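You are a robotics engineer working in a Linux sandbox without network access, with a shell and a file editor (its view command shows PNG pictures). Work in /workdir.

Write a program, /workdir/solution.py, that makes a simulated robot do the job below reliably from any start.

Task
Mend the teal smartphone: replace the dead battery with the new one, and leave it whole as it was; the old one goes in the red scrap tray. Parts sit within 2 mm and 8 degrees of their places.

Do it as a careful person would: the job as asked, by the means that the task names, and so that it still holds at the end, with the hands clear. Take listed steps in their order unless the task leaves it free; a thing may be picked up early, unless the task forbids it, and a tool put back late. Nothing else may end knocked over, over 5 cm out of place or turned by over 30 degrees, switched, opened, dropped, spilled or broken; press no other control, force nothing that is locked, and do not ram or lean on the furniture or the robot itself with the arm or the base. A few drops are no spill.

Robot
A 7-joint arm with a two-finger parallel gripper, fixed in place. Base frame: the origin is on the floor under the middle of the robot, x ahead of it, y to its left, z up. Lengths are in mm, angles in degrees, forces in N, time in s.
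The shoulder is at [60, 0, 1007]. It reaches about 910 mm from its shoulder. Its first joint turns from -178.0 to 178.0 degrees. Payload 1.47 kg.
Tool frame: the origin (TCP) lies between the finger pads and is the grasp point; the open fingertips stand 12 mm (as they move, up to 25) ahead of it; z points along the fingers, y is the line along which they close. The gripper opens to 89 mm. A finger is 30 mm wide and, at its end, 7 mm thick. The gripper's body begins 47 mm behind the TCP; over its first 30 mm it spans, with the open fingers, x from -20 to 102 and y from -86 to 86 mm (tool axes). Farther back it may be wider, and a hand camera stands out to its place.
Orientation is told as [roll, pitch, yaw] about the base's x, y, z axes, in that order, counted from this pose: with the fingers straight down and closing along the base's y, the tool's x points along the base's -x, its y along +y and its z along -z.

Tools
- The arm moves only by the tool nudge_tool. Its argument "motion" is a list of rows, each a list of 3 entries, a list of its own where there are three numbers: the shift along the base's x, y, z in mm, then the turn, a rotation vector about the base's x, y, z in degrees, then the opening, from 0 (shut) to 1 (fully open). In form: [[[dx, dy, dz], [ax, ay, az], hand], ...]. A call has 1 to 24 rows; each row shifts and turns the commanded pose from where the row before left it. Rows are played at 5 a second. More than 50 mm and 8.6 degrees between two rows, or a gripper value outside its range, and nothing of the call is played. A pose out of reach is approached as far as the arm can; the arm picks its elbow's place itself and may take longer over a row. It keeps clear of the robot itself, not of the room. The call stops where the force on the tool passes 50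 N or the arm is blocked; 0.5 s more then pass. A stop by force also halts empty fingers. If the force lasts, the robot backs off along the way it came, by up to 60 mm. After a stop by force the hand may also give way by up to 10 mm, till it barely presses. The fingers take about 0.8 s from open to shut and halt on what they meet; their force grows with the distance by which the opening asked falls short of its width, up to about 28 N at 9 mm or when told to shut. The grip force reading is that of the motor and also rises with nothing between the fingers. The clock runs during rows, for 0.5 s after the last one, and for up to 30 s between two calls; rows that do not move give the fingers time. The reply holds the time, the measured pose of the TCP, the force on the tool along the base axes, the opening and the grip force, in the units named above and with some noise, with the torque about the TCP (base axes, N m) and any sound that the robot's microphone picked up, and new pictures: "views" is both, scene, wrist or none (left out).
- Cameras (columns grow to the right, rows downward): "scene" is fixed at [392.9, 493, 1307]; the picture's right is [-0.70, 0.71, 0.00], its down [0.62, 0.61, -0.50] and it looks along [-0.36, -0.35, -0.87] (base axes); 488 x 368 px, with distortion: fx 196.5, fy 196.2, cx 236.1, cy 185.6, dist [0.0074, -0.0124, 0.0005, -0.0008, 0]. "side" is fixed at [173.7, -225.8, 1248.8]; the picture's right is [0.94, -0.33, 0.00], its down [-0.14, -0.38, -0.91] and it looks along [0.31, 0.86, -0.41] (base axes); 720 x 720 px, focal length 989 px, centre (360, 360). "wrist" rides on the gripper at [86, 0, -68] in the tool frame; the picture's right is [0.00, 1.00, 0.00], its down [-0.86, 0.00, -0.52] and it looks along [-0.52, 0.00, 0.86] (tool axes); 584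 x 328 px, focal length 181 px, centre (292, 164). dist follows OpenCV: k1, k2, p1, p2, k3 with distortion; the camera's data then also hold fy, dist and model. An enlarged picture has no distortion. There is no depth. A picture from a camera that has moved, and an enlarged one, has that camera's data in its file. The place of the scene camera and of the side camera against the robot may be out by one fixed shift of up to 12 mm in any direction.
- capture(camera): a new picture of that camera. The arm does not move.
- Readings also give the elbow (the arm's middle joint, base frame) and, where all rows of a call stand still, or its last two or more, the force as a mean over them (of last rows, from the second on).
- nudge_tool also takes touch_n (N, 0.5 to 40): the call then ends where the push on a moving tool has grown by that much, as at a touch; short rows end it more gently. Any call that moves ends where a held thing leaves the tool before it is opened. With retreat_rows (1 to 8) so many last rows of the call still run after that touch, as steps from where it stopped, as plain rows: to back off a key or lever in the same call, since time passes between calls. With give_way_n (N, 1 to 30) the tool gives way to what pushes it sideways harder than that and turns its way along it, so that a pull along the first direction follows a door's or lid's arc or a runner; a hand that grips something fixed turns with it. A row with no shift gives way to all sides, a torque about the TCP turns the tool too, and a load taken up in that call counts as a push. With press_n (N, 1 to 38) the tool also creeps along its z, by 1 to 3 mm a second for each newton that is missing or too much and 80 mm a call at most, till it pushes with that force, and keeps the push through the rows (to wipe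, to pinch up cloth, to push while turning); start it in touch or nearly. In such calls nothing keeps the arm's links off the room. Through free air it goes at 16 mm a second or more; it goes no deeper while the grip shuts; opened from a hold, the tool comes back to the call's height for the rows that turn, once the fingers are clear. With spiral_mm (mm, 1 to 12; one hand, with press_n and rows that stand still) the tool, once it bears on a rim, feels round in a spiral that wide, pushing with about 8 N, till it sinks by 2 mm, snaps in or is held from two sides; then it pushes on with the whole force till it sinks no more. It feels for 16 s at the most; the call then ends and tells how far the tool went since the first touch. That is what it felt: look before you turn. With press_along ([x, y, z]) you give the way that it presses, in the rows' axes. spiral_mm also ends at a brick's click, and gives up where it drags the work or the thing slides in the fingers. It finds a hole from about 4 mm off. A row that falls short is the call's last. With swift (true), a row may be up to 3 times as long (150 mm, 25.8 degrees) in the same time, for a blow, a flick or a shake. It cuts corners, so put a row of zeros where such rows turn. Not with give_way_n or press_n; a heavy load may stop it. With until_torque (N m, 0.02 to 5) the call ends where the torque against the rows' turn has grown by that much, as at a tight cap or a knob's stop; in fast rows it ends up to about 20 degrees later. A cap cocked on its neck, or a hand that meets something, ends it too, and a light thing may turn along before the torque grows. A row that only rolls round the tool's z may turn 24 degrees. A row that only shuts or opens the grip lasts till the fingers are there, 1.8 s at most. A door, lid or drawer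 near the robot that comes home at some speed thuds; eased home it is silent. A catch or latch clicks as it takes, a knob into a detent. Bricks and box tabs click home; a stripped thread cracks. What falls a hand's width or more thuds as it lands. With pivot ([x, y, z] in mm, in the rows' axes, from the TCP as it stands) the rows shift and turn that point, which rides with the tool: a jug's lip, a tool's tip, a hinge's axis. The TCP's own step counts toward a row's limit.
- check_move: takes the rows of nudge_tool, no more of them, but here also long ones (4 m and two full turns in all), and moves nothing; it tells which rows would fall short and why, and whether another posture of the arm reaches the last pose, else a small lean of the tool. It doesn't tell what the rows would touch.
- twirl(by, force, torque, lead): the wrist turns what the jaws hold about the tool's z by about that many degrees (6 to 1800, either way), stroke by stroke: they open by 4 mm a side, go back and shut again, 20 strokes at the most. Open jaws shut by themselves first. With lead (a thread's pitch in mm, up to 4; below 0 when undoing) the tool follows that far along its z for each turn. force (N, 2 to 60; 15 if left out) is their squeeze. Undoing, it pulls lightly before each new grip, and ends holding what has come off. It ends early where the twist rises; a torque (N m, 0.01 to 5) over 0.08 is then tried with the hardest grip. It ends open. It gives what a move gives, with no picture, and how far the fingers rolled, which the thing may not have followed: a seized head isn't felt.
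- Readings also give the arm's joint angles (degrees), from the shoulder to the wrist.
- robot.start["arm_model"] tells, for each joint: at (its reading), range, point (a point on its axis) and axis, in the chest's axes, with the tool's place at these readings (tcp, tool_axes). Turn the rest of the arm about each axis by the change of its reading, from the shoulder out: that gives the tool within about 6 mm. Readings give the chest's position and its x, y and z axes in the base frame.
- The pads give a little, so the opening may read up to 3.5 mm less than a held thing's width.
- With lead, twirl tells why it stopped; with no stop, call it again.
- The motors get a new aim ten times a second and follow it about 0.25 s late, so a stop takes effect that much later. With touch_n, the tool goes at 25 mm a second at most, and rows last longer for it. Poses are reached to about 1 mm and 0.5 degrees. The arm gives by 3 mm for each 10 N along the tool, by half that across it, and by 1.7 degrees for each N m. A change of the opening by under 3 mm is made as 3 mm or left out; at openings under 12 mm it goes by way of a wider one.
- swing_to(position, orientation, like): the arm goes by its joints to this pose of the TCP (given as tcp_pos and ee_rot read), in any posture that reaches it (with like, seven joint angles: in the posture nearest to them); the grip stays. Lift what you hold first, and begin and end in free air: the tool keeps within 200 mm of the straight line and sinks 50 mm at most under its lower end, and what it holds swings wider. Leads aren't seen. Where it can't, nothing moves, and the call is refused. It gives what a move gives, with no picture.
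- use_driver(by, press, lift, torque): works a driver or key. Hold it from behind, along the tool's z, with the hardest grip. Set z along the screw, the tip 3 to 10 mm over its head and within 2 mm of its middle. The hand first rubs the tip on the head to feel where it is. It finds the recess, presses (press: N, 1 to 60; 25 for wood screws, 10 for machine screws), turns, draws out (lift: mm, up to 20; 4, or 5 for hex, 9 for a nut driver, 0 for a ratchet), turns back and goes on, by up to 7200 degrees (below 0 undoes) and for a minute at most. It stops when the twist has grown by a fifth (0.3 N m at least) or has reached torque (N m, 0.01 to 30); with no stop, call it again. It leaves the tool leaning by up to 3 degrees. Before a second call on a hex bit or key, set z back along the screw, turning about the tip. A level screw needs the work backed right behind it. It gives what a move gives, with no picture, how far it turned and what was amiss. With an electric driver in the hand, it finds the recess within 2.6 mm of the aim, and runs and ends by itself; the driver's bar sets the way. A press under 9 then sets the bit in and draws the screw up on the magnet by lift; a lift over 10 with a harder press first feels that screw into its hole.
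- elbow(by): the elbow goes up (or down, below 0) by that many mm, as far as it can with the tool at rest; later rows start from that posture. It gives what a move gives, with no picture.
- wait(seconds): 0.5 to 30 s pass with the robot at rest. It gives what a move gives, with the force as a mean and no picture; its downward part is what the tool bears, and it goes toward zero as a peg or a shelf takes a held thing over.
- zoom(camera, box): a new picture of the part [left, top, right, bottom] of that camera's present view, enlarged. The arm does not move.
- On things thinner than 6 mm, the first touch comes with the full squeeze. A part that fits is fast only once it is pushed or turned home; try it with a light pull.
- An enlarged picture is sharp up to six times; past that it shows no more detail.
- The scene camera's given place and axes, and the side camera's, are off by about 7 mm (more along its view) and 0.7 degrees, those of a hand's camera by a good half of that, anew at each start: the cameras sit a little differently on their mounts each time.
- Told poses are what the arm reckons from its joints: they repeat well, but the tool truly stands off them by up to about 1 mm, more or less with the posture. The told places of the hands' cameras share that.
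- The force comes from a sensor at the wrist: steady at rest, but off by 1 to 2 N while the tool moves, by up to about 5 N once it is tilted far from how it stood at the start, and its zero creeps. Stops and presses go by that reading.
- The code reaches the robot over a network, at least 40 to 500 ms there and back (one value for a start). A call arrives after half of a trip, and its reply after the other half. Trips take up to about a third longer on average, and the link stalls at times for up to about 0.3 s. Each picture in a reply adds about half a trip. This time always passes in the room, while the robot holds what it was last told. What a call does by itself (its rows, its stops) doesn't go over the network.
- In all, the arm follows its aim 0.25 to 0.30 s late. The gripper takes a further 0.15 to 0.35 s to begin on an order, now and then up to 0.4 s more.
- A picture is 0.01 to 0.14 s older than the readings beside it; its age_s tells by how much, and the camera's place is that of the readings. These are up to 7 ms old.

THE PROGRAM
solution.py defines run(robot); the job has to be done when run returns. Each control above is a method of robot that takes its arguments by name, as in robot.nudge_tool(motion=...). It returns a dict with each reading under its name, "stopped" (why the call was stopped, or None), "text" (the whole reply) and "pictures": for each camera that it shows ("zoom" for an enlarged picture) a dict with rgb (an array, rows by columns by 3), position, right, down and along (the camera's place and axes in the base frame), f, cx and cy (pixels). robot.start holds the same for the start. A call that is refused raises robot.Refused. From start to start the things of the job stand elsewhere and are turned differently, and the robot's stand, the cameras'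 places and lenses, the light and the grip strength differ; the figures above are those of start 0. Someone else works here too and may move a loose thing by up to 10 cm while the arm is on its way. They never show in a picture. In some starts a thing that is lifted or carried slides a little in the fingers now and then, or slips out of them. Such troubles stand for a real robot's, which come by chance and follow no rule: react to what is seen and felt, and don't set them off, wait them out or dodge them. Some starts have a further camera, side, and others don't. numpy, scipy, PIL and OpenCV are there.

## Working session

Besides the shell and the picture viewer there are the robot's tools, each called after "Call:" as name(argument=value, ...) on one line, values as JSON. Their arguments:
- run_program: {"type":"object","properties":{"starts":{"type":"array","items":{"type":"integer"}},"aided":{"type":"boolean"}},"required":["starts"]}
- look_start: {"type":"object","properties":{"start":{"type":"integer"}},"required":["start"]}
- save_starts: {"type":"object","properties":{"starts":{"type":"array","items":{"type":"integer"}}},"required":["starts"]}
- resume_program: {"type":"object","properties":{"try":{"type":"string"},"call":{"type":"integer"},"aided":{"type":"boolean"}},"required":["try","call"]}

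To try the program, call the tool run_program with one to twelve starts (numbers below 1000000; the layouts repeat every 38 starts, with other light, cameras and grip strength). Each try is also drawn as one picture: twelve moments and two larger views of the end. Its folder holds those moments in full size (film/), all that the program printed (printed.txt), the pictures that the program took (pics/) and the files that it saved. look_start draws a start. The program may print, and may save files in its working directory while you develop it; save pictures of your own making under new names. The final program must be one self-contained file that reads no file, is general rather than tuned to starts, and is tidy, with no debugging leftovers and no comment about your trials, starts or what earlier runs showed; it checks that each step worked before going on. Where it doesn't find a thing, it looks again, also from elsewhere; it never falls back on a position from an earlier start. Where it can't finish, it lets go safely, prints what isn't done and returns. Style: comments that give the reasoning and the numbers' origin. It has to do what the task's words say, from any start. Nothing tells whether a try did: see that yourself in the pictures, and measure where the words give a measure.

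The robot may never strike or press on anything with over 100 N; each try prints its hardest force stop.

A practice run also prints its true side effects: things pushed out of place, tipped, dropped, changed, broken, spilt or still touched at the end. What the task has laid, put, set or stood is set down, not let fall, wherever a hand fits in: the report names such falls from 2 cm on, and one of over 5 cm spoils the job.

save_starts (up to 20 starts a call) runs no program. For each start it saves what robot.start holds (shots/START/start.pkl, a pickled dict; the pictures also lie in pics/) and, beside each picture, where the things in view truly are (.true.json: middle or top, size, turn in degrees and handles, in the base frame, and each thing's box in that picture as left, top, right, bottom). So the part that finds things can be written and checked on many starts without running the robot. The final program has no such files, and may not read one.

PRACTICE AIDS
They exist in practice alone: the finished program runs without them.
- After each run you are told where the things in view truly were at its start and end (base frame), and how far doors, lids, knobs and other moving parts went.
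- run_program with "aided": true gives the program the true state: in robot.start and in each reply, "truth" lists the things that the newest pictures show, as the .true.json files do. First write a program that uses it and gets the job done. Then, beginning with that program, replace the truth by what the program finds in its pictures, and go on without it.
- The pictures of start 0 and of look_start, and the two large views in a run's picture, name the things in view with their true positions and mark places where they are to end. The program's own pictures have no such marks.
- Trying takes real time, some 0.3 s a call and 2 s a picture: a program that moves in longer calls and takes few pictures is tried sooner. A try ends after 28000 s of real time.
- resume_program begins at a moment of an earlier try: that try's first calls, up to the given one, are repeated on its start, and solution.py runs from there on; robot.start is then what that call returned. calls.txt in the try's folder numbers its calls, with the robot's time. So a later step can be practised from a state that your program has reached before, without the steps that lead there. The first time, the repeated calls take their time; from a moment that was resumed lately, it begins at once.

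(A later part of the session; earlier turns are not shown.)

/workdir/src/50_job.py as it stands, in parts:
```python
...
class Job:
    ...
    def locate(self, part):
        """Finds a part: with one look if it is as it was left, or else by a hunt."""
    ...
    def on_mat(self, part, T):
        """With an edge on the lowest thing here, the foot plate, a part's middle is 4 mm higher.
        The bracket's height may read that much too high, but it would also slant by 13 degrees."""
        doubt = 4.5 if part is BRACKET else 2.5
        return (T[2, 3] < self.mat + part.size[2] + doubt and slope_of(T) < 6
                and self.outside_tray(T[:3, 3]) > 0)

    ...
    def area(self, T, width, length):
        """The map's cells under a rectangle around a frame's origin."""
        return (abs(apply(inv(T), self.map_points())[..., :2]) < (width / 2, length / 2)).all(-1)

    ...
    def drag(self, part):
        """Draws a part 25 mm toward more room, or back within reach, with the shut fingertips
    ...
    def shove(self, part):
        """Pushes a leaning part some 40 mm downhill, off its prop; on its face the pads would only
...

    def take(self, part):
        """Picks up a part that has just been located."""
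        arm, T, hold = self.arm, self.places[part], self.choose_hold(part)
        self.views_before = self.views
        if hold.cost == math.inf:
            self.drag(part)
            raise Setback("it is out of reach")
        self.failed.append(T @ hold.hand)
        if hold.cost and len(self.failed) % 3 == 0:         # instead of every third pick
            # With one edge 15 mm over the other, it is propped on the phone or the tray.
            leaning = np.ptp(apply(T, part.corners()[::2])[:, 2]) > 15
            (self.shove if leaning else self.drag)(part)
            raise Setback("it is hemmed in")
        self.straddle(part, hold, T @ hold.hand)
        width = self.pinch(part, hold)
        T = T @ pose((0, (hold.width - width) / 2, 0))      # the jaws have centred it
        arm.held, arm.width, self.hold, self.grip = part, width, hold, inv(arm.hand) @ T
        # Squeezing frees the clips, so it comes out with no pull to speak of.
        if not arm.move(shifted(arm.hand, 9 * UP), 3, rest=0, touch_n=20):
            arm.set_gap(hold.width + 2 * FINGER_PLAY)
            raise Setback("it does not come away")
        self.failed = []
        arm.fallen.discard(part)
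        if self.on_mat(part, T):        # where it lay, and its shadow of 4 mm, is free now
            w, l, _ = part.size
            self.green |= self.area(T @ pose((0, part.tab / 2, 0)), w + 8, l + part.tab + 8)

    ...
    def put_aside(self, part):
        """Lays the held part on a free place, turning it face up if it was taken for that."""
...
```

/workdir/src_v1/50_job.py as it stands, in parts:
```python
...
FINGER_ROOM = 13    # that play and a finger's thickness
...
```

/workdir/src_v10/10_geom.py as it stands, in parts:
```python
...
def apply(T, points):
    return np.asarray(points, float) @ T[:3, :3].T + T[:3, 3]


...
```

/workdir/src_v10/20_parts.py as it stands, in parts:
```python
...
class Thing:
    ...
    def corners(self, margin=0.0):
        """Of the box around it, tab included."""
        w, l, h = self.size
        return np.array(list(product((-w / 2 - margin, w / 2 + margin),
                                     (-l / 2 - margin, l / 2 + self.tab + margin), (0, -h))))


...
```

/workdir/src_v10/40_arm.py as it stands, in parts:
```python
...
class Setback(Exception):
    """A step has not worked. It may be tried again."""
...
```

```bash
cd /workdir && md5sum solution.py src_v10/final_solution.py.txt runs/092_start11427/solution.py && cat dev/inside.py && python3 dev/inside.py 92 7627 3808 11400 11401 11402 11403 11404 11405 11406 11407 11408 11427
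```

```text
e8c11dd33251992656e0217d9773e1a1  solution.py
e8c11dd33251992656e0217d9773e1a1  src_v10/final_solution.py.txt
e8c11dd33251992656e0217d9773e1a1  runs/092_start11427/solution.py
# inside.py RUN start... : per try, the battery check, the last look at the inside, and the closed phone
import sys,glob,json,re,cv2,numpy as np
run=int(sys.argv[1]); rows=[]
for s in sys.argv[2:]:
    d=f'/workdir/runs/{run:03d}_start{s}/pics'
    z=sorted(glob.glob(d+'/*_zoom.png'),key=lambda p:int(re.findall(r'(\d+)_zoom',p)[0]))
    ims=[]
    for p in (z[-7],z[-6],z[-2]):
        im=cv2.imread(p); im=cv2.resize(im,(int(im.shape[1]*190/im.shape[0]),190),interpolation=cv2.INTER_AREA)
        w=im.shape[1]; im=np.ascontiguousarray(im[:,w//2-125:w//2+125])
        cv2.putText(im,f'{s} {p.split("/")[-1][:3]}',(4,14),0,.5,(0,255,255)); ims.append(im)
    rows.append(np.hstack(ims))
if len(rows)%2: rows.append(0*rows[0])
cv2.imwrite('/workdir/pics/inside.png',np.vstack([np.hstack(rows[k:k+2]) for k in range(0,len(rows),2)]))
```

View /workdir/pics/inside.png

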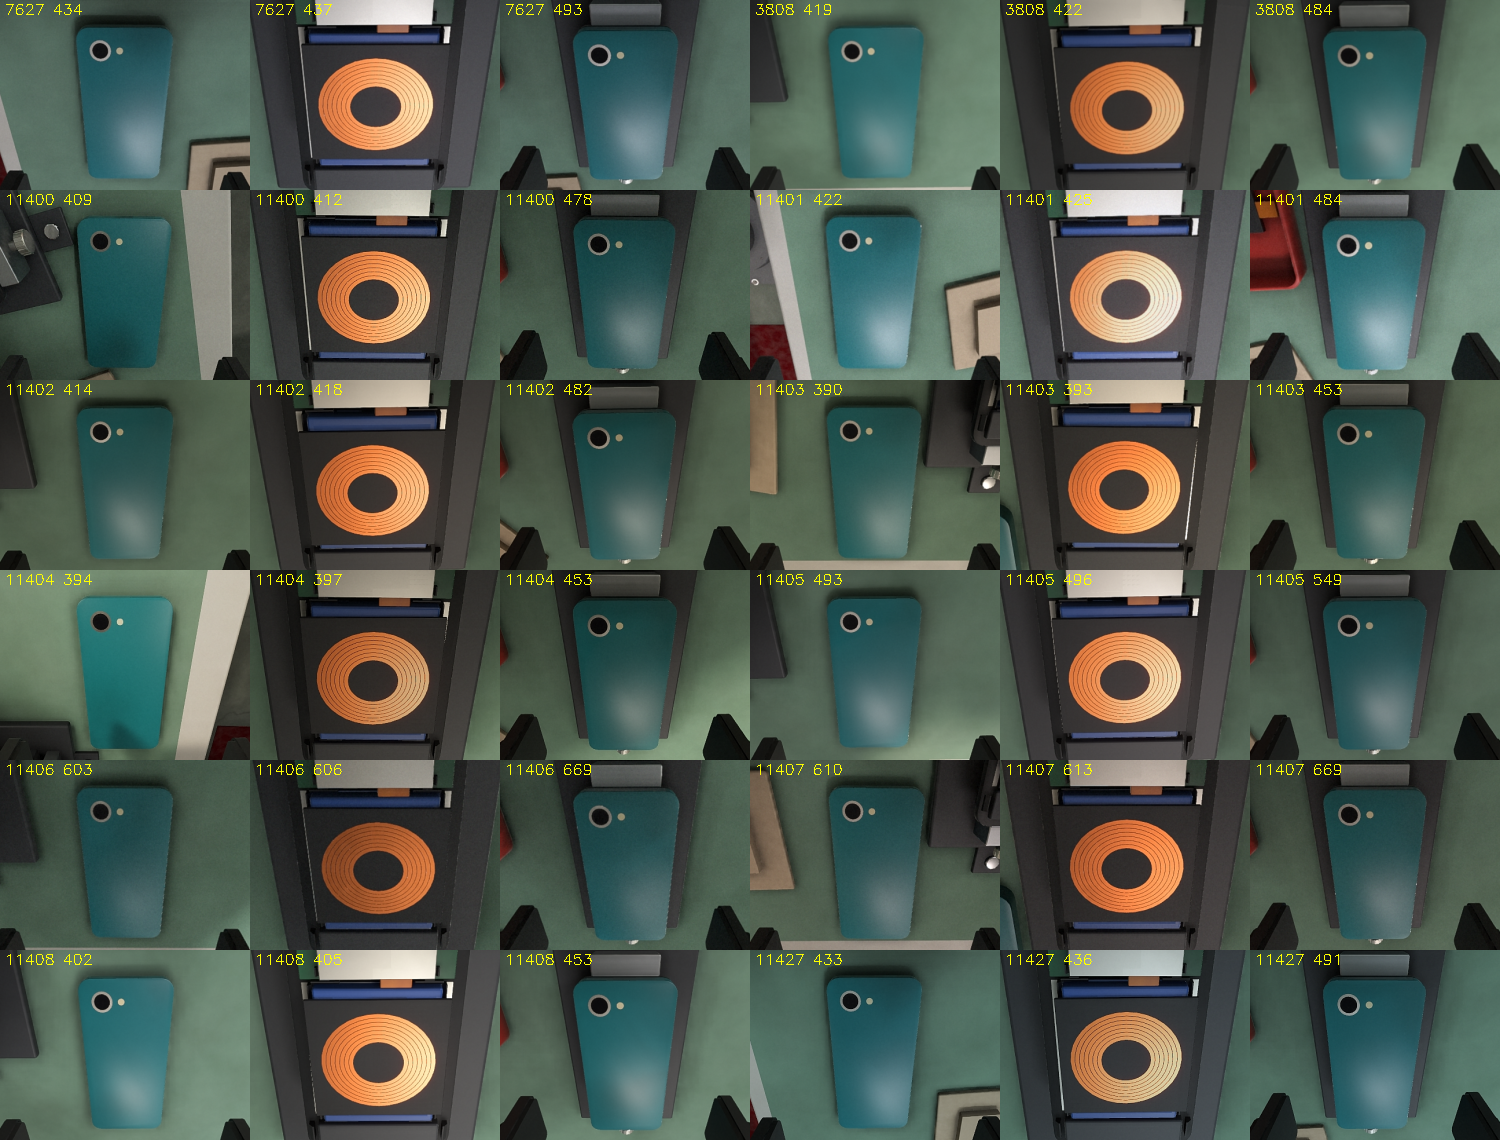

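Call:
run_program(starts=[11410,11412,11414,11416,11418,11420,11422,11424,11429,11431,11433,11436])

```text
start 11410: the program ran to its end; ended at 848 s after 516 calls; force stops 0; side effects: none; picture: runs/093_start11410/film.png
truly, at the start (base frame, mm): new battery middle [349.0, 447.0, 754.0], turned 34.0 degrees; smartphone cover middle [389.0, 615.0, 775.0], turned 45.0 degrees; red scrap tray top [261.0, 566.0, 744.0], turned -150.0 degrees; door lever middle [-236.0, 573.0, 1021.0], turned to -0.0 degrees (shut 0.0, open 40.0); door middle [-440.0, 369.0, 999.0], turned to 0.0 degrees (shut 0.0, open 100.0)
truly, at the end (base frame, mm): new battery middle [392.0, 612.0, 773.0], turned 45.0 degrees; smartphone cover middle [389.0, 615.0, 775.0], turned 45.0 degrees; dead battery middle [262.0, 567.0, 746.0], turned -60.0 degrees; red scrap tray top [261.0, 566.0, 744.0], turned -150.0 degrees; scrap tray middle [261.0, 566.0, 752.0], turned -150.0 degrees; smartphone leaflet middle [170.0, 776.0, 873.0], turned 45.0 degrees; battery rest middle [353.0, 441.0, 746.0], turned 34.0 degrees; polishing cloth middle [617.0, 866.0, 758.0], its own corners [[673.0, 854.0, 741.0], [660.0, 933.0, 751.0], [490.0, 861.0, 741.0], [632.0, 805.0, 741.0]], 24% lying open
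truly, parts that move: door lever turns from 0 (shut) to 40 (open) degrees: -0 at the start, -0 to -0 on the way, -0 at the end; door turns from 0 (shut) to 100 (open) degrees: 0 at the start, 0 to 0 on the way, 0 at the end
Done: find the phone
Done: calibrate the hand camera
Done: take off the cover
Done: take out the coil plate
Done: take out the connector bracket
Done: put the dead battery in the scrap tray
Done: fit the new battery
Done: refit the connector bracket
Setback (refit the coil plate): it slipped out of the fingers
Done: refit the coil plate
Done: refit the cover
Done: see that the dead battery is still in the tray
Done: stand clear

start 11412: the program ran to its end; ended at 609 s after 431 calls; force stops 0; side effects: none; picture: runs/093_start11412/film.png
truly, at the start (base frame, mm): new battery middle [392.0, 358.0, 754.0], turned 23.0 degrees; smartphone cover middle [424.0, 509.0, 775.0], turned 45.0 degrees; red scrap tray top [272.0, 442.0, 744.0], turned 45.0 degrees
truly, at the end (base frame, mm): new battery middle [428.0, 505.0, 773.0], turned 45.0 degrees; smartphone cover middle [424.0, 509.0, 775.0], turned 45.0 degrees; dead battery middle [271.0, 442.0, 746.0], turned -45.0 degrees; red scrap tray top [272.0, 442.0, 744.0], turned 45.0 degrees; scrap tray middle [272.0, 442.0, 752.0], turned 45.0 degrees; battery rest middle [394.0, 352.0, 746.0], turned 23.0 degrees; smartphone leaflet middle [222.0, 690.0, 873.0], turned 49.0 degrees; polishing cloth middle [652.0, 760.0, 758.0], its own corners [[708.0, 748.0, 741.0], [695.0, 827.0, 751.0], [525.0, 755.0, 741.0], [667.0, 699.0, 741.0]], 24% lying open
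Done: find the phone
Done: calibrate the hand camera
Done: take off the cover
Done: take out the coil plate
Done: take out the connector bracket
Done: put the dead battery in the scrap tray
Done: fit the new battery
Done: refit the connector bracket
Done: refit the coil plate
Done: refit the cover
Done: see that the dead battery is still in the tray
Done: stand clear

start 11414: the program ran to its end; ended at 714 s after 446 calls; force stops 0; side effects: none; picture: runs/093_start11414/film.png
truly, at the start (base frame, mm): new battery middle [431.0, 366.0, 754.0], turned 66.0 degrees; smartphone cover middle [424.0, 509.0, 775.0], turned 45.0 degrees; red scrap tray top [272.0, 442.0, 744.0], turned 45.0 degrees; scrap tray middle [272.0, 442.0, 752.0], turned 45.0 degrees; door lever middle [-200.0, 467.0, 1021.0], turned to -0.0 degrees (shut 0.0, open 40.0); smartphone leaflet middle [229.0, 671.0, 873.0], turned 49.0 degrees; battery rest middle [437.0, 363.0, 746.0], turned 66.0 degrees
truly, at the end (base frame, mm): new battery middle [428.0, 506.0, 773.0], turned 45.0 degrees; smartphone cover middle [424.0, 509.0, 775.0], turned 45.0 degrees; dead battery middle [273.0, 444.0, 746.0], turned -45.0 degrees; red scrap tray top [272.0, 442.0, 744.0], turned 45.0 degrees; scrap tray middle [272.0, 442.0, 752.0], turned 45.0 degrees; smartphone leaflet middle [229.0, 671.0, 873.0], turned 49.0 degrees; battery rest middle [437.0, 363.0, 746.0], turned 66.0 degrees; polishing cloth middle [652.0, 760.0, 758.0], its own corners [[708.0, 748.0, 741.0], [695.0, 827.0, 751.0], [525.0, 755.0, 741.0], [667.0, 699.0, 741.0]], 24% lying open
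truly, parts that move: door lever turns from 0 (shut) to 40 (open) degrees: -0 at the start, -0 to -0 on the way, -0 at the end
Done: find the phone
Done: calibrate the hand camera
Done: take off the cover
Done: take out the coil plate
Done: take out the connector bracket
Done: put the dead battery in the scrap tray
Done: fit the new battery
Done: refit the connector bracket
Done: refit the coil plate
Done: refit the cover
Done: see that the dead battery is still in the tray
Done: stand clear

start 11416: the program ran to its end; ended at 1120 s after 518 calls; force stops 0; side effects: none; picture: runs/093_start11416/film.png
truly, at the start (base frame, mm): new battery middle [294.0, 369.0, 754.0], turned 46.0 degrees; smartphone cover middle [353.0, 580.0, 775.0], turned 45.0 degrees; red scrap tray top [227.0, 517.0, 744.0], turned 31.0 degrees; scrap tray middle [227.0, 517.0, 752.0], turned 31.0 degrees; door lever middle [-271.0, 538.0, 1021.0], turned to -0.0 degrees (shut 0.0, open 40.0); battery rest middle [299.0, 365.0, 746.0], turned 46.0 degrees; smartphone leaflet middle [150.0, 744.0, 873.0], turned 45.0 degrees
truly, at the end (base frame, mm): new battery middle [298.0, 435.0, 746.0], turned 38.0 degrees; coil plate middle [486.0, 532.0, 743.0], turned 60.0 degrees; connector bracket middle [387.0, 654.0, 742.0], turned -45.0 degrees; smartphone cover middle [362.0, 441.0, 744.0], turned 42.0 degrees; dead battery middle [226.0, 522.0, 746.0], turned -69.0 degrees; red scrap tray top [227.0, 518.0, 744.0], turned 32.0 degrees; scrap tray middle [227.0, 518.0, 752.0], turned 32.0 degrees; smartphone leaflet middle [150.0, 744.0, 873.0], turned 45.0 degrees; battery rest middle [300.0, 363.0, 746.0], turned 46.0 degrees; polishing cloth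 middle [582.0, 831.0, 758.0], its own corners [[637.0, 819.0, 741.0], [625.0, 898.0, 751.0], [454.0, 826.0, 741.0], [596.0, 770.0, 741.0]], 24% lying open
truly, parts that move: door lever turns from 0 (shut) to 40 (open) degrees: -0 at the start, -0 to -0 on the way, -0 at the end
Done: find the phone
Done: calibrate the hand camera
Done: take off the cover
Done: take out the coil plate
Done: take out the connector bracket
Setback (put the dead battery in the scrap tray): it slipped out of the fingers
Done: put the dead battery in the scrap tray
Setback (fit the new battery): it slipped out of the fingers
Setback (fit the new battery): it slipped out of the fingers
Setback (fit the new battery): the fingers do not get down beside it
Setback (fit the new battery): the fingers do not get down beside it
Setback (fit the new battery): it is hemmed in
Setback (fit the new battery): something is in the fingers' way
Setback (fit the new battery): the fingers do not close on it
Setback (fit the new battery): it is hemmed in
Setback (fit the new battery): something is in the fingers' way
Setback (fit the new battery): the fingers do not close on it
Setback (fit the new battery): it is hemmed in
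Setback (fit the new battery): something is in the fingers' way
Not done: fit the new battery; refit the connector bracket; refit the coil plate; refit the cover; see that the dead battery is still in the tray
Done: stand clear

start 11418: the program ran to its end; ended at 777 s after 455 calls; force stops 0; side effects: none; picture: runs/093_start11418/film.png
truly, at the start (base frame, mm): new battery middle [422.0, 426.0, 754.0], turned 14.0 degrees; smartphone cover middle [424.0, 580.0, 775.0], turned 45.0 degrees; red scrap tray top [272.0, 513.0, 744.0], turned 45.0 degrees; scrap tray middle [272.0, 513.0, 752.0], turned 45.0 degrees; door lever middle [-200.0, 538.0, 1021.0], turned to -0.0 degrees (shut 0.0, open 40.0); battery rest middle [424.0, 420.0, 746.0], turned 14.0 degrees; smartphone leaflet middle [311.0, 842.0, 873.0], turned 49.0 degrees
truly, at the end (base frame, mm): new battery middle [428.0, 576.0, 773.0], turned 45.0 degrees; smartphone cover middle [424.0, 580.0, 775.0], turned 45.0 degrees; dead battery middle [274.0, 513.0, 746.0], turned -45.0 degrees; red scrap tray top [272.0, 513.0, 744.0], turned 45.0 degrees; scrap tray middle [272.0, 513.0, 752.0], turned 45.0 degrees; battery rest middle [424.0, 420.0, 746.0], turned 14.0 degrees; smartphone leaflet middle [311.0, 842.0, 873.0], turned 49.0 degrees; polishing cloth middle [652.0, 830.0, 758.0], its own corners [[708.0, 819.0, 741.0], [695.0, 898.0, 751.0], [525.0, 826.0, 741.0], [667.0, 770.0, 741.0]], 24% lying open
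truly, parts that move: door lever turns from 0 (shut) to 40 (open) degrees: -0 at the start, -0 to -0 on the way, -0 at the end
Done: find the phone
Done: calibrate the hand camera
Done: take off the cover
Done: take out the coil plate
Done: take out the connector bracket
Done: put the dead battery in the scrap tray
Done: fit the new battery
Done: refit the connector bracket
Done: refit the coil plate
Done: refit the cover
Done: see that the dead battery is still in the tray
Done: stand clear

start 11420: the program ran to its end; ended at 565 s after 431 calls; force stops 0; side effects: none; picture: runs/093_start11420/film.png
truly, at the start (base frame, mm): new battery middle [276.0, 322.0, 754.0], turned 8.0 degrees; smartphone cover middle [318.0, 474.0, 775.0], turned 45.0 degrees; red scrap tray top [166.0, 407.0, 744.0], turned 45.0 degrees; scrap tray middle [166.0, 407.0, 752.0], turned 45.0 degrees; battery rest middle [277.0, 316.0, 746.0], turned 8.0 degrees; smartphone leaflet middle [113.0, 626.0, 873.0], turned 41.0 degrees
truly, at the end (base frame, mm): new battery middle [322.0, 470.0, 773.0], turned 45.0 degrees; smartphone cover middle [318.0, 474.0, 775.0], turned 45.0 degrees; dead battery middle [167.0, 407.0, 746.0], turned -45.0 degrees; red scrap tray top [166.0, 407.0, 744.0], turned 45.0 degrees; scrap tray middle [166.0, 407.0, 752.0], turned 45.0 degrees; smartphone leaflet middle [113.0, 626.0, 873.0], turned 41.0 degrees; battery rest middle [277.0, 316.0, 746.0], turned 8.0 degrees; polishing cloth middle [546.0, 725.0, 758.0], its own corners [[602.0, 713.0, 741.0], [589.0, 792.0, 751.0], [419.0, 720.0, 741.0], [561.0, 664.0, 741.0]], 24% lying open
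Done: find the phone
Done: calibrate the hand camera
Done: take off the cover
Done: take out the coil plate
Done: take out the connector bracket
Done: put the dead battery in the scrap tray
Done: fit the new battery
Done: refit the connector bracket
Done: refit the coil plate
Done: refit the cover
Done: see that the dead battery is still in the tray
Done: stand clear

start 11422: the program ran to its end; ended at 782 s after 461 calls; force stops 0; side effects: none; picture: runs/093_start11422/film.png
truly, at the start (base frame, mm): new battery middle [353.0, 307.0, 754.0], turned 46.0 degrees; smartphone cover middle [389.0, 474.0, 775.0], turned 45.0 degrees; red scrap tray top [237.0, 407.0, 744.0], turned 45.0 degrees; battery rest middle [358.0, 302.0, 746.0], turned 46.0 degrees; scrap tray middle [237.0, 407.0, 752.0], turned 45.0 degrees
truly, at the end (base frame, mm): new battery middle [393.0, 470.0, 773.0], turned 45.0 degrees; smartphone cover middle [389.0, 474.0, 775.0], turned 45.0 degrees; dead battery middle [237.0, 408.0, 746.0], turned -45.0 degrees; red scrap tray top [237.0, 407.0, 744.0], turned 45.0 degrees; scrap tray middle [237.0, 407.0, 752.0], turned 45.0 degrees; battery rest middle [358.0, 302.0, 746.0], turned 46.0 degrees; smartphone leaflet middle [229.0, 708.0, 873.0], turned 44.0 degrees; polishing cloth middle [617.0, 724.0, 758.0], its own corners [[673.0, 713.0, 741.0], [660.0, 791.0, 751.0], [490.0, 720.0, 741.0], [632.0, 664.0, 741.0]], 24% lying open
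Done: find the phone
Done: calibrate the hand camera
Done: take off the cover
Setback (take out the coil plate): it slipped out of the fingers
Done: take out the coil plate
Done: take out the connector bracket
Done: put the dead battery in the scrap tray
Done: fit the new battery
Done: refit the connector bracket
Done: refit the coil plate
Done: refit the cover
Done: see that the dead battery is still in the tray
Done: stand clear

start 11424: the program ran to its end; ended at 563 s after 434 calls; force stops 0; side effects: none; picture: runs/093_start11424/film.png
truly, at the start (base frame, mm): new battery middle [496.0, 347.0, 754.0], turned 44.0 degrees; smartphone cover middle [495.0, 509.0, 775.0], turned 45.0 degrees; red scrap tray top [343.0, 442.0, 744.0], turned 45.0 degrees; battery rest middle [500.0, 342.0, 746.0], turned 44.0 degrees
truly, at the end (base frame, mm): new battery middle [499.0, 505.0, 773.0], turned 45.0 degrees; smartphone cover middle [495.0, 509.0, 775.0], turned 45.0 degrees; dead battery middle [344.0, 443.0, 746.0], turned -45.0 degrees; red scrap tray top [343.0, 442.0, 744.0], turned 45.0 degrees; scrap tray middle [343.0, 442.0, 752.0], turned 45.0 degrees; smartphone leaflet middle [336.0, 686.0, 873.0], turned 42.0 degrees; battery rest middle [500.0, 342.0, 746.0], turned 44.0 degrees; polishing cloth middle [723.0, 760.0, 758.0], its own corners [[779.0, 748.0, 741.0], [766.0, 827.0, 751.0], [596.0, 755.0, 741.0], [738.0, 699.0, 741.0]], 24% lying open
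Done: find the phone
Done: calibrate the hand camera
Done: take off the cover
Done: take out the coil plate
Done: take out the connector bracket
Done: put the dead battery in the scrap tray
Done: fit the new battery
Done: refit the connector bracket
Done: refit the coil plate
Done: refit the cover
Done: see that the dead battery is still in the tray
Done: stand clear

start 11429: the program ran to its end; ended at 670 s after 437 calls; force stops 0; side effects: none; picture: runs/093_start11429/film.png
truly, at the start (base frame, mm): new battery middle [452.0, 354.0, 754.0], turned 12.0 degrees; smartphone cover middle [460.0, 545.0, 775.0], turned 45.0 degrees; red scrap tray top [343.0, 494.0, 744.0], turned -52.0 degrees; battery rest middle [454.0, 348.0, 746.0], turned 12.0 degrees
truly, at the end (base frame, mm): new battery middle [464.0, 541.0, 773.0], turned 45.0 degrees; smartphone cover middle [460.0, 545.0, 775.0], turned 45.0 degrees; dead battery middle [347.0, 497.0, 746.0], turned -52.0 degrees; red scrap tray top [343.0, 494.0, 744.0], turned -52.0 degrees; scrap tray middle [343.0, 494.0, 752.0], turned -52.0 degrees; smartphone leaflet middle [289.0, 724.0, 873.0], turned 49.0 degrees; battery rest middle [454.0, 348.0, 746.0], turned 12.0 degrees; polishing cloth middle [688.0, 795.0, 758.0], its own corners [[743.0, 783.0, 741.0], [731.0, 862.0, 751.0], [561.0, 791.0, 741.0], [702.0, 734.0, 741.0]], 24% lying open
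Done: find the phone
Done: calibrate the hand camera
Done: take off the cover
Done: take out the coil plate
Done: take out the connector bracket
Done: put the dead battery in the scrap tray
Done: fit the new battery
Done: refit the connector bracket
Done: refit the coil plate
Done: refit the cover
Done: see that the dead battery is still in the tray
Done: stand clear

start 11431: the program ran to its end; ended at 587 s after 437 calls; force stops 0; side effects: none; picture: runs/093_start11431/film.png
truly, at the start (base frame, mm): new battery middle [450.0, 380.0, 754.0], turned 13.0 degrees; smartphone cover middle [495.0, 509.0, 775.0], turned 45.0 degrees; red scrap tray top [343.0, 442.0, 744.0], turned 45.0 degrees; battery rest middle [452.0, 373.0, 746.0], turned 13.0 degrees
truly, at the end (base frame, mm): new battery middle [499.0, 505.0, 773.0], turned 45.0 degrees; smartphone cover middle [495.0, 509.0, 775.0], turned 45.0 degrees; dead battery middle [349.0, 448.0, 746.0], turned -45.0 degrees; red scrap tray top [343.0, 442.0, 744.0], turned 45.0 degrees; scrap tray middle [343.0, 442.0, 752.0], turned 45.0 degrees; battery rest middle [452.0, 373.0, 746.0], turned 13.0 degrees; smartphone leaflet middle [349.0, 730.0, 873.0], turned 49.0 degrees; polishing cloth middle [723.0, 760.0, 758.0], its own corners [[779.0, 748.0, 741.0], [766.0, 827.0, 751.0], [596.0, 755.0, 741.0], [738.0, 699.0, 741.0]], 24% lying open
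Done: find the phone
Done: calibrate the hand camera
Done: take off the cover
Done: take out the coil plate
Done: take out the connector bracket
Done: put the dead battery in the scrap tray
Done: fit the new battery
Done: refit the connector bracket
Done: refit the coil plate
Done: refit the cover
Done: see that the dead battery is still in the tray
Done: stand clear

start 11433: the program ran to its end; ended at 1054 s after 547 calls; force stops 0; side effects: none; picture: runs/093_start11433/film.png
truly, at the start (base frame, mm): new battery middle [462.0, 378.0, 754.0], turned 69.0 degrees; smartphone cover middle [460.0, 545.0, 775.0], turned 45.0 degrees; red scrap tray top [353.0, 487.0, 744.0], turned -54.0 degrees; battery rest middle [468.0, 375.0, 746.0], turned 69.0 degrees
truly, at the end (base frame, mm): new battery middle [463.0, 541.0, 773.0], turned 45.0 degrees; smartphone cover middle [460.0, 545.0, 775.0], turned 45.0 degrees; dead battery middle [355.0, 486.0, 746.0], turned -54.0 degrees; red scrap tray top [349.0, 488.0, 744.0], turned -53.0 degrees; scrap tray middle [349.0, 488.0, 752.0], turned -53.0 degrees; battery rest middle [468.0, 375.0, 746.0], turned 69.0 degrees; smartphone leaflet middle [315.0, 769.0, 873.0], turned 51.0 degrees; polishing cloth middle [688.0, 795.0, 758.0], its own corners [[743.0, 783.0, 741.0], [731.0, 862.0, 751.0], [561.0, 791.0, 741.0], [702.0, 734.0, 741.0]], 24% lying open
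Done: find the phone
Done: calibrate the hand camera
Done: take off the cover
Setback (take out the coil plate): it slipped out of the fingers
Done: take out the coil plate
Done: take out the connector bracket
Setback (put the dead battery in the scrap tray): it slipped out of the fingers
Done: put the dead battery in the scrap tray
Setback (fit the new battery): it slipped out of the fingers
Done: fit the new battery
Done: refit the connector bracket
Done: refit the coil plate
Done: refit the cover
Done: see that the dead battery is still in the tray
Done: stand clear

start 11436: the program ran to its end; ended at 1257 s after 589 calls; force stops 0; side effects: none; picture: runs/093_start11436/film.png
truly, at the start (base frame, mm): new battery middle [293.0, 425.0, 754.0], turned 50.0 degrees; smartphone cover middle [353.0, 580.0, 775.0], turned 45.0 degrees; red scrap tray top [201.0, 513.0, 744.0], turned 45.0 degrees; door lever middle [-271.0, 538.0, 1021.0], turned to -0.0 degrees (shut 0.0, open 40.0); scrap tray middle [201.0, 513.0, 752.0], turned 45.0 degrees; battery rest middle [298.0, 421.0, 746.0], turned 50.0 degrees
truly, at the end (base frame, mm): new battery middle [357.0, 576.0, 773.0], turned 45.0 degrees; smartphone cover middle [353.0, 580.0, 775.0], turned 45.0 degrees; dead battery middle [198.0, 509.0, 746.0], turned -45.0 degrees; red scrap tray top [201.0, 513.0, 744.0], turned 45.0 degrees; scrap tray middle [201.0, 513.0, 752.0], turned 45.0 degrees; battery rest middle [298.0, 421.0, 746.0], turned 50.0 degrees; smartphone leaflet middle [205.0, 804.0, 873.0], turned 47.0 degrees; polishing cloth middle [582.0, 831.0, 758.0], its own corners [[637.0, 819.0, 741.0], [625.0, 898.0, 751.0], [454.0, 826.0, 741.0], [596.0,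 770.0, 741.0]], 24% lying open
truly, parts that move: door lever turns from 0 (shut) to 40 (open) degrees: -0 at the start, -0 to -0 on the way, -0 at the end
Done: find the phone
Done: calibrate the hand camera
Done: take off the cover
Done: take out the coil plate
Done: take out the connector bracket
Setback (put the dead battery in the scrap tray): it slipped out of the fingers
Setback (put the dead battery in the scrap tray): it slipped out of the fingers
Setback (put the dead battery in the scrap tray): it slipped out of the fingers
Done: put the dead battery in the scrap tray
Done: fit the new battery
Setback (refit the connector bracket): it slipped out of the fingers
Done: refit the connector bracket
Done: refit the coil plate
Done: refit the cover
Done: see that the dead battery is still in the tray
Done: stand clear
```

```bash
cd /workdir && md5sum solution.py && ls runs/093_start11416/pics | grep png | sort -n | tail -75 | tr '\n' ' '; echo; sed -n '/    def locate/,/    def see_tray/p;/    def approach/,/    def shove/p' src/50_job.py
```

```text
e8c11dd33251992656e0217d9773e1a1  solution.py
268_zoom.png 271_zoom.png 273_zoom.png 274_wrist.png 294_wrist.png 296_wrist.png 298_wrist.png 300_zoom.png 303_zoom.png 305_zoom.png 306_wrist.png 325_wrist.png 327_wrist.png 329_wrist.png 331_zoom.png 334_zoom.png 336_zoom.png 337_wrist.png 353_wrist.png 355_wrist.png 357_wrist.png 359_zoom.png 362_zoom.png 364_zoom.png 365_wrist.png 379_wrist.png 381_wrist.png 383_wrist.png 385_zoom.png 387_zoom.png 390_zoom.png 391_wrist.png 403_wrist.png 405_wrist.png 407_wrist.png 409_zoom.png 412_zoom.png 414_zoom.png 415_wrist.png 438_wrist.png 440_wrist.png 442_wrist.png 444_zoom.png 446_zoom.png 449_zoom.png 450_wrist.png 464_wrist.png 466_wrist.png 468_wrist.png 470_zoom.png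 473_zoom.png 475_zoom.png 476_wrist.png 488_wrist.png 490_wrist.png 492_wrist.png 494_zoom.png 497_zoom.png 499_zoom.png 500_wrist.png 523_wrist.png 525_wrist.png 527_wrist.png 529_zoom.png 531_zoom.png 533_zoom.png 534_wrist.png 548_wrist.png 550_wrist.png 552_wrist.png 554_zoom.png 556_zoom.png 558_zoom.png 559_wrist.png 574_wrist.png 
    def locate(self, part):
        """Finds a part: with one look if it is as it was left, or else by a hunt."""
        last, share = self.places.get(part), 0
        if last is not None and part not in self.arm.fallen:
            T, share = self.measure(part, part.looks[part in self.face_down], last)
        if share < 0.65:
            T, _, look, *_ = self.hunt(part)
            # A part that looks the same both ways round is taken to have turned the lesser way.
            if last is not None and abs(wrap(yaw_of(T) - yaw_of(last))) > look.period / 2:
                T = T @ spin(180)
            if self.on_mat(part, T):
                T = at_height(flat(T), self.mat + part.size[2])
                self.arm.fallen.discard(part)
            T, _ = best([(T, 0.5), self.measure(part, look, T)])
            (self.face_down.discard if look is part else self.face_down.add)(part)
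        self.places[part] = T
        return T

    def at_seat(self, part, T):
        """To what one view and the arm's reckoning can tell: 3 mm and 3 degrees."""
        off = inv(self.seat(part)) @ T
        return np.linalg.norm(off[:3, 3]) < 3 and slope_of(off) < 3

    def on_mat(self, part, T):
        """With an edge on the lowest thing here, the foot plate, a part's middle is 4 mm higher.
        The bracket's height may read that much too high, but it would also slant by 13 degrees."""
        doubt = 4.5 if part is BRACKET else 2.5
        return (T[2, 3] < self.mat + part.size[2] + doubt and slope_of(T) < 6
                and self.outside_tray(T[:3, 3]) > 0)

    def see_tray(self, view):
    def approach(self, goal):
        """Takes the hand over an unusual pose. It turns high up, and leans only when there."""
        arm, goal = self.arm, at_height(goal, self.arm.hand[2, 3])
        arm.go(flat(arm.hand))
        arm.go(at_height(flat(goal), self.top + HIGH))
        arm.untwist()
        arm.go(flat(goal))
        arm.go(goal)

    def straddle(self, part, hold, goal):
        """Brings the open fingers down on either side of a part."""
        arm, gap = self.arm, hold.width + 2 * FINGER_PLAY
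        out = unit(UP - goal[2, 0] * goal[:3, 0])       # upward, but with each finger in its plane
        start = shifted(goal, (arm.hand - goal)[2, 3] / out[2] * out)
        arm.set_gap(gap)
        (self.approach if hold.cost else arm.go)(start)
        above = shifted(goal, (part.depth + 3) * out)
        if arm.feel(above, 5):
            raise Setback("something is in the fingers' way")
        arm.settle(above, (0.45, 0.45, 1))      # in the phone the fingers have about 1 mm to spare
        if hold.cost:
            # The height of a fallen part is less sure, so the fingers feel for the floor. They
            # come back by what they lengthen as they close.
            longer = finger_reach(hold.width) - finger_reach(gap)
            arm.feel(shifted(goal, -(longer + 3) * out), 1.5)
            arm.move(shifted(arm.hand, (longer + 0.6) * out))
        elif not arm.feel(goal, 2) or arm.hand[2, 3] < goal[2, 3] + 1:
            arm.settle(goal, (1, 1, 0.4))
        # It takes 1.5 mm to hold a part by. One that is hemmed in is pinched with less in the
        # end: even a miss shifts it to where there may be more room.
        if arm.hand[2, 3] > goal[2, 3] + part.depth - 1.5 and not (hold.cost and self.hard_to_get):
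            raise Setback("the fingers do not get down beside it")

    def pinch(self, part, hold):
        """Closes the fingers on a part and returns the width that they hold. They stop short
        of it first: a finger caught behind a rib would pull on it with twice the grip force."""
        arm, before = self.arm, self.arm.force
        arm.set_gap(hold.width + 1)
        if np.linalg.norm(arm.force - before) < 12:     # a loose part gives way under far less
            arm.set_gap(0)
            # Taken lengthwise, a battery may have a finger on its tab or beside it.
            for width in (hold.width, hold.width - part.tab * (hold.turn % 180 > 0)):
                # A hold that reads narrow is on an edge only; it has to do if no better one is had.
                if arm.fits(width) and (arm.gap > width - 1 or self.hard_to_get):
                    return width
        arm.set_gap(max(arm.gap, hold.width) + 2 * FINGER_PLAY)
        raise Setback("the fingers do not close on it")

    def drag(self, part):
        """Draws a part 25 mm toward more room, or back within reach, with the shut fingertips
        on its top. Their pads grip it better than it grips what it lies on."""
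        arm, T = self.arm, self.places[part]
        bare = self.green | self.off_mat | self.area(T, *np.add(part.size[:2], 8))
        spots = np.vstack([apply(T, k * part.corners()[::2]) for k in (0, 0.4, 0.8)])

        def bad(way):
            """Steps up, drops of over 10 mm, and how far the upright hand stays out of reach."""
            swept = np.vstack([spots + k * way for k in (0.5, 1, 1.5)]) - part.size[2] * UP
            step = self.ground(swept, CLUTTER * ~bare[self.cell(swept)]) - swept[:, 2]
            beyond = arm.overreach(shifted(flat(T), way + 50 * UP))
            return np.maximum(step, -10 - step).clip(0).sum() + max(beyond + 20, 0)

        def cost(hand):
            """Only the tray and the fixture count: the fingers stay over loose things."""
            clashes = [self.clash(shifted(hand, k * way), 0, bare | True) for k in (0, 1)]
            return sum(clashes) + gap_between(hand, T) / 20 + slope_of(hand) / 10

        way = min((apply(spin(yaw), (25, 0, 0)) for yaw in range(0, 360, 15)), key=bad)
        # Leaned fingers touch with a corner, and reach 140 mm farther.
        tips = [pose(turn=(lean, 0, 0)) @ pose((0, y, finger_reach(0)))
                for lean, y in ((0, -12), (0, 0), (0, 12), (30, 15), (-30, -15))]
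        places = product(spots, yaw_of(self.phone) + np.arange(0, 360, 45), tips)
        hand = min((level(spot, yaw) @ tip for spot, yaw, tip in places), key=cost)
        self.approach(hand)
        arm.set_gap(0)
        if not arm.feel(shifted(hand, 5 * UP), 5) and arm.feel(shifted(hand, -5 * UP), 1.5):
            arm.move(shifted(arm.hand, way), 3, press_n=4, press_along=[0, 0, -1])

    def shove(self, part):
```

View /workdir/runs/093_start11416/film.png

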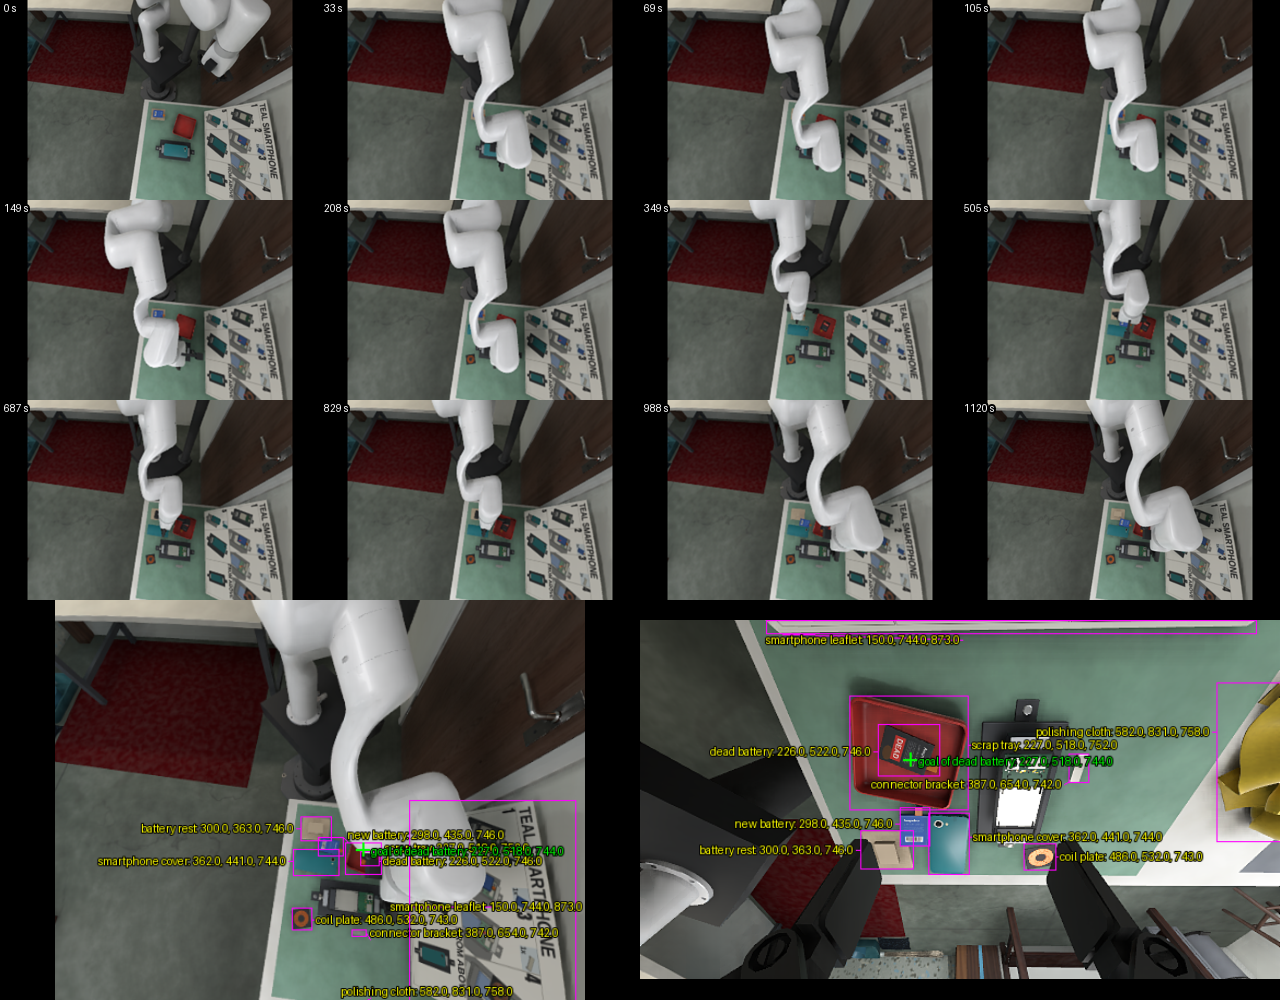

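```bash
cd /workdir && python3 - <<'E'
import cv2,numpy as np,glob
d='runs/093_start11416/pics/'
ns=[273,305,336,364,390,414,449,475,499,533,558,556]
ims=[]
for n in ns:
    im=cv2.imread(glob.glob(d+f'{n}_*.png')[0]); cv2.putText(im,str(n),(5,18),0,.6,(0,255,255),2); ims.append(im)
cv2.imwrite('pics/a.png',np.vstack([np.hstack(ims[k:k+3]) for k in range(0,12,3)]))
E
sed -n '/    def spots/,/    def approach/p' src/50_job.py; grep -c . runs/093_start11416/calls.txt; grep -n "capture" runs/093_start11416/calls.txt | awk '{printf "%s ", $1}' | sed 's/[0-9]*://g'
```

```text
    def spots(self, part, near, holds, free):
        """The poses, nearest first, at which a part lies within the free area and the holds
        are well within reach. A turn of 3 degrees counts as 1 mm, the way toward the
        leaflet fourfold."""
        points, (w, l, h) = self.map_points()[::2, ::2], part.size
        back = np.maximum(apply(inv(self.phone), points)[..., 1] - BACK, 0)
        way = np.linalg.norm(points - near[:3, 3], axis=-1) + 3 * back
        found = []
        for yaw in range(0, 360, 15):
            shape = stamp(0, part.tab / 2, w, l + part.tab, yaw + 180, 72, MAP_CELL)
            fits = signal.fftconvolve(~free, shape, "same")[::2, ::2] < 0.5
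            heading = yaw_of(self.phone) + yaw
            for hold in holds:
                fits &= self.arm.overreach(spin(heading) @ hold.hand, points) < -12
            cost = way + abs(wrap(heading - yaw_of(near))) / 3
            found += zip(cost[fits], points[fits] + h * UP, repeat(heading))
        return (level(point, heading) for _, point, heading in sorted(found, key=lambda f: f[0]))

    def free_spot(self, part, near, holds):
        """A place to lay a part, near a pose and with room for these holds. The margin
        around it is cut where room is short; in the end the least cramped place has to do."""
        rooms = [ndimage.distance_transform_edt(free) * MAP_CELL for free in self.open_mat(part)]
        cramped = []
        for margin in (20, 12, 6, 3, 0):
            for_part, for_fingers = (room > margin for room in rooms)
            for spot in self.spots(part, near, holds, for_part):
                clash = sum(self.clash(spot @ hold.hand, hold.width, for_fingers) for hold in holds)
                if clash == 0:
                    return spot
                if margin == 0 and clash < math.inf:
                    cramped.append((spot, -clash))
        if not cramped:
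            raise Setback("there is no free place on the mat")
        return best(cramped)[0]

    # ---- Handling ----

    def approach(self, goal):
518
2 6 8 13 15 36 38 40 67 69 71 107 109 111 139 141 143 160 168 170 172 179 183 185 188 190 197 219 221 223 228 235 253 255 257 264 282 284 286 293 308 310 312 319 332 334 336 343 355 357 359 366 388 390 392 399 413 415 417 424 436 438 440 447 469 471 473 480 493 495 497 504 518 
```

View /workdir/pics/a.png

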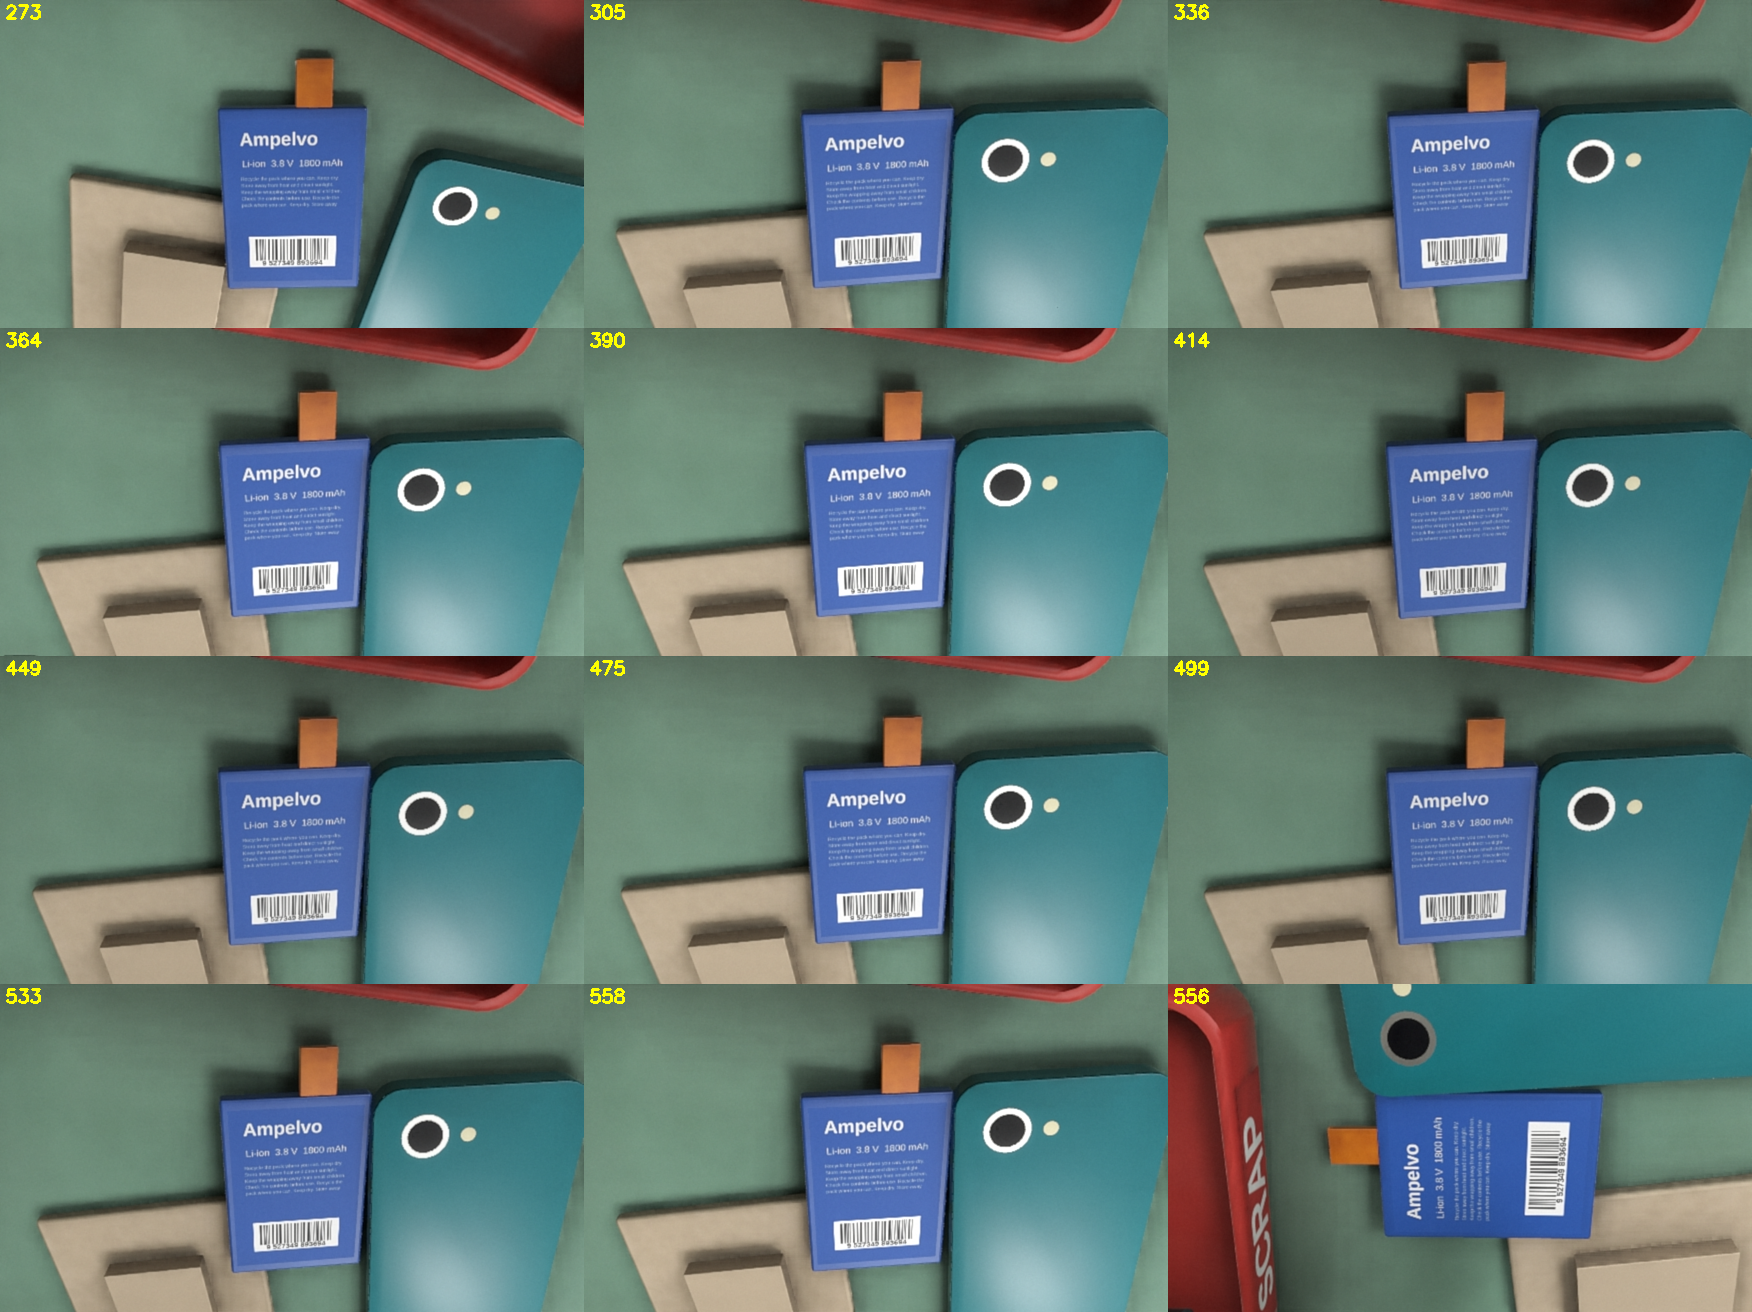

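```bash
cd /workdir && python3 - <<'E'
p='src/50_job.py'; s=open(p).read()
old='''            # With one edge 15 mm over the other, it is propped on the phone or the tray.
            leaning = np.ptp(apply(T, part.corners()[::2])[:, 2]) > 15
            (self.shove if leaning else self.drag)(part)
            raise Setback("it is hemmed in")
'''
new='''            self.make_room(part)
            raise Setback("it is hemmed in")
'''
assert s.count(old)==1; s=s.replace(old,new)
old='''    def take(self, part):
'''
new='''    def make_room(self, part):
        """Frees a part that the fingers have not got at. The first time, another part that lies
        on the mat where a finger should go is laid elsewhere; otherwise it is shifted itself."""
        T = self.places[part]
        beside = self.area(T, part.size[0] + 2 * FINGER_ROOM, part.size[1])
        in_the_way = [other for other, place in self.places.items()
                      if other is not part and self.on_mat(other, place)
                      and (beside & self.area(place, *other.size[:2])).any()]
        if in_the_way and len(self.failed) == 3:
            self.locate(in_the_way[0])
            self.take(in_the_way[0])
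            self.put_aside(in_the_way[0])
        elif np.ptp(apply(T, part.corners()[::2])[:, 2]) > 15:
            self.shove(part)        # with one edge that high, it leans on the phone or the tray
        else:
            self.drag(part)

    def take(self, part):
'''
assert s.count(old)==1; s=s.replace(old,new); open(p,'w').write(s)
E
ls runs/093_start11416/pics | grep png | sort -n | head -24 | tr '\n' ' '; sed -n 276,284p runs/093_start11416/calls.txt
```

```text
000_scene.png 000_side.png 000_wrist.png 002_wrist.png 003_zoom.png 004_zoom.png 005_zoom.png 007_scene.png 009_wrist.png 010_zoom.png 015_wrist.png 017_wrist.png 018_zoom.png 021_zoom.png 024_zoom.png 026_zoom.png 029_zoom.png 031_zoom.png 044_wrist.png 046_wrist.png 048_wrist.png 051_zoom.png 068_zoom.png 079_zoom.png 276 514.0 s nudge_tool
277 515.1 s nudge_tool
278 516.4 s nudge_tool
279 517.5 s nudge_tool
280 518.9 s nudge_tool
281 522.2 s nudge_tool
282 522.4 s capture
283 524.1 s nudge_tool
284 524.3 s capture
```

Call:
save_starts(starts=[11416])

```text
shots/11416: start.pkl, pics/000_scene.true.json, pics/000_wrist.true.json, pics/000_side.true.json
```

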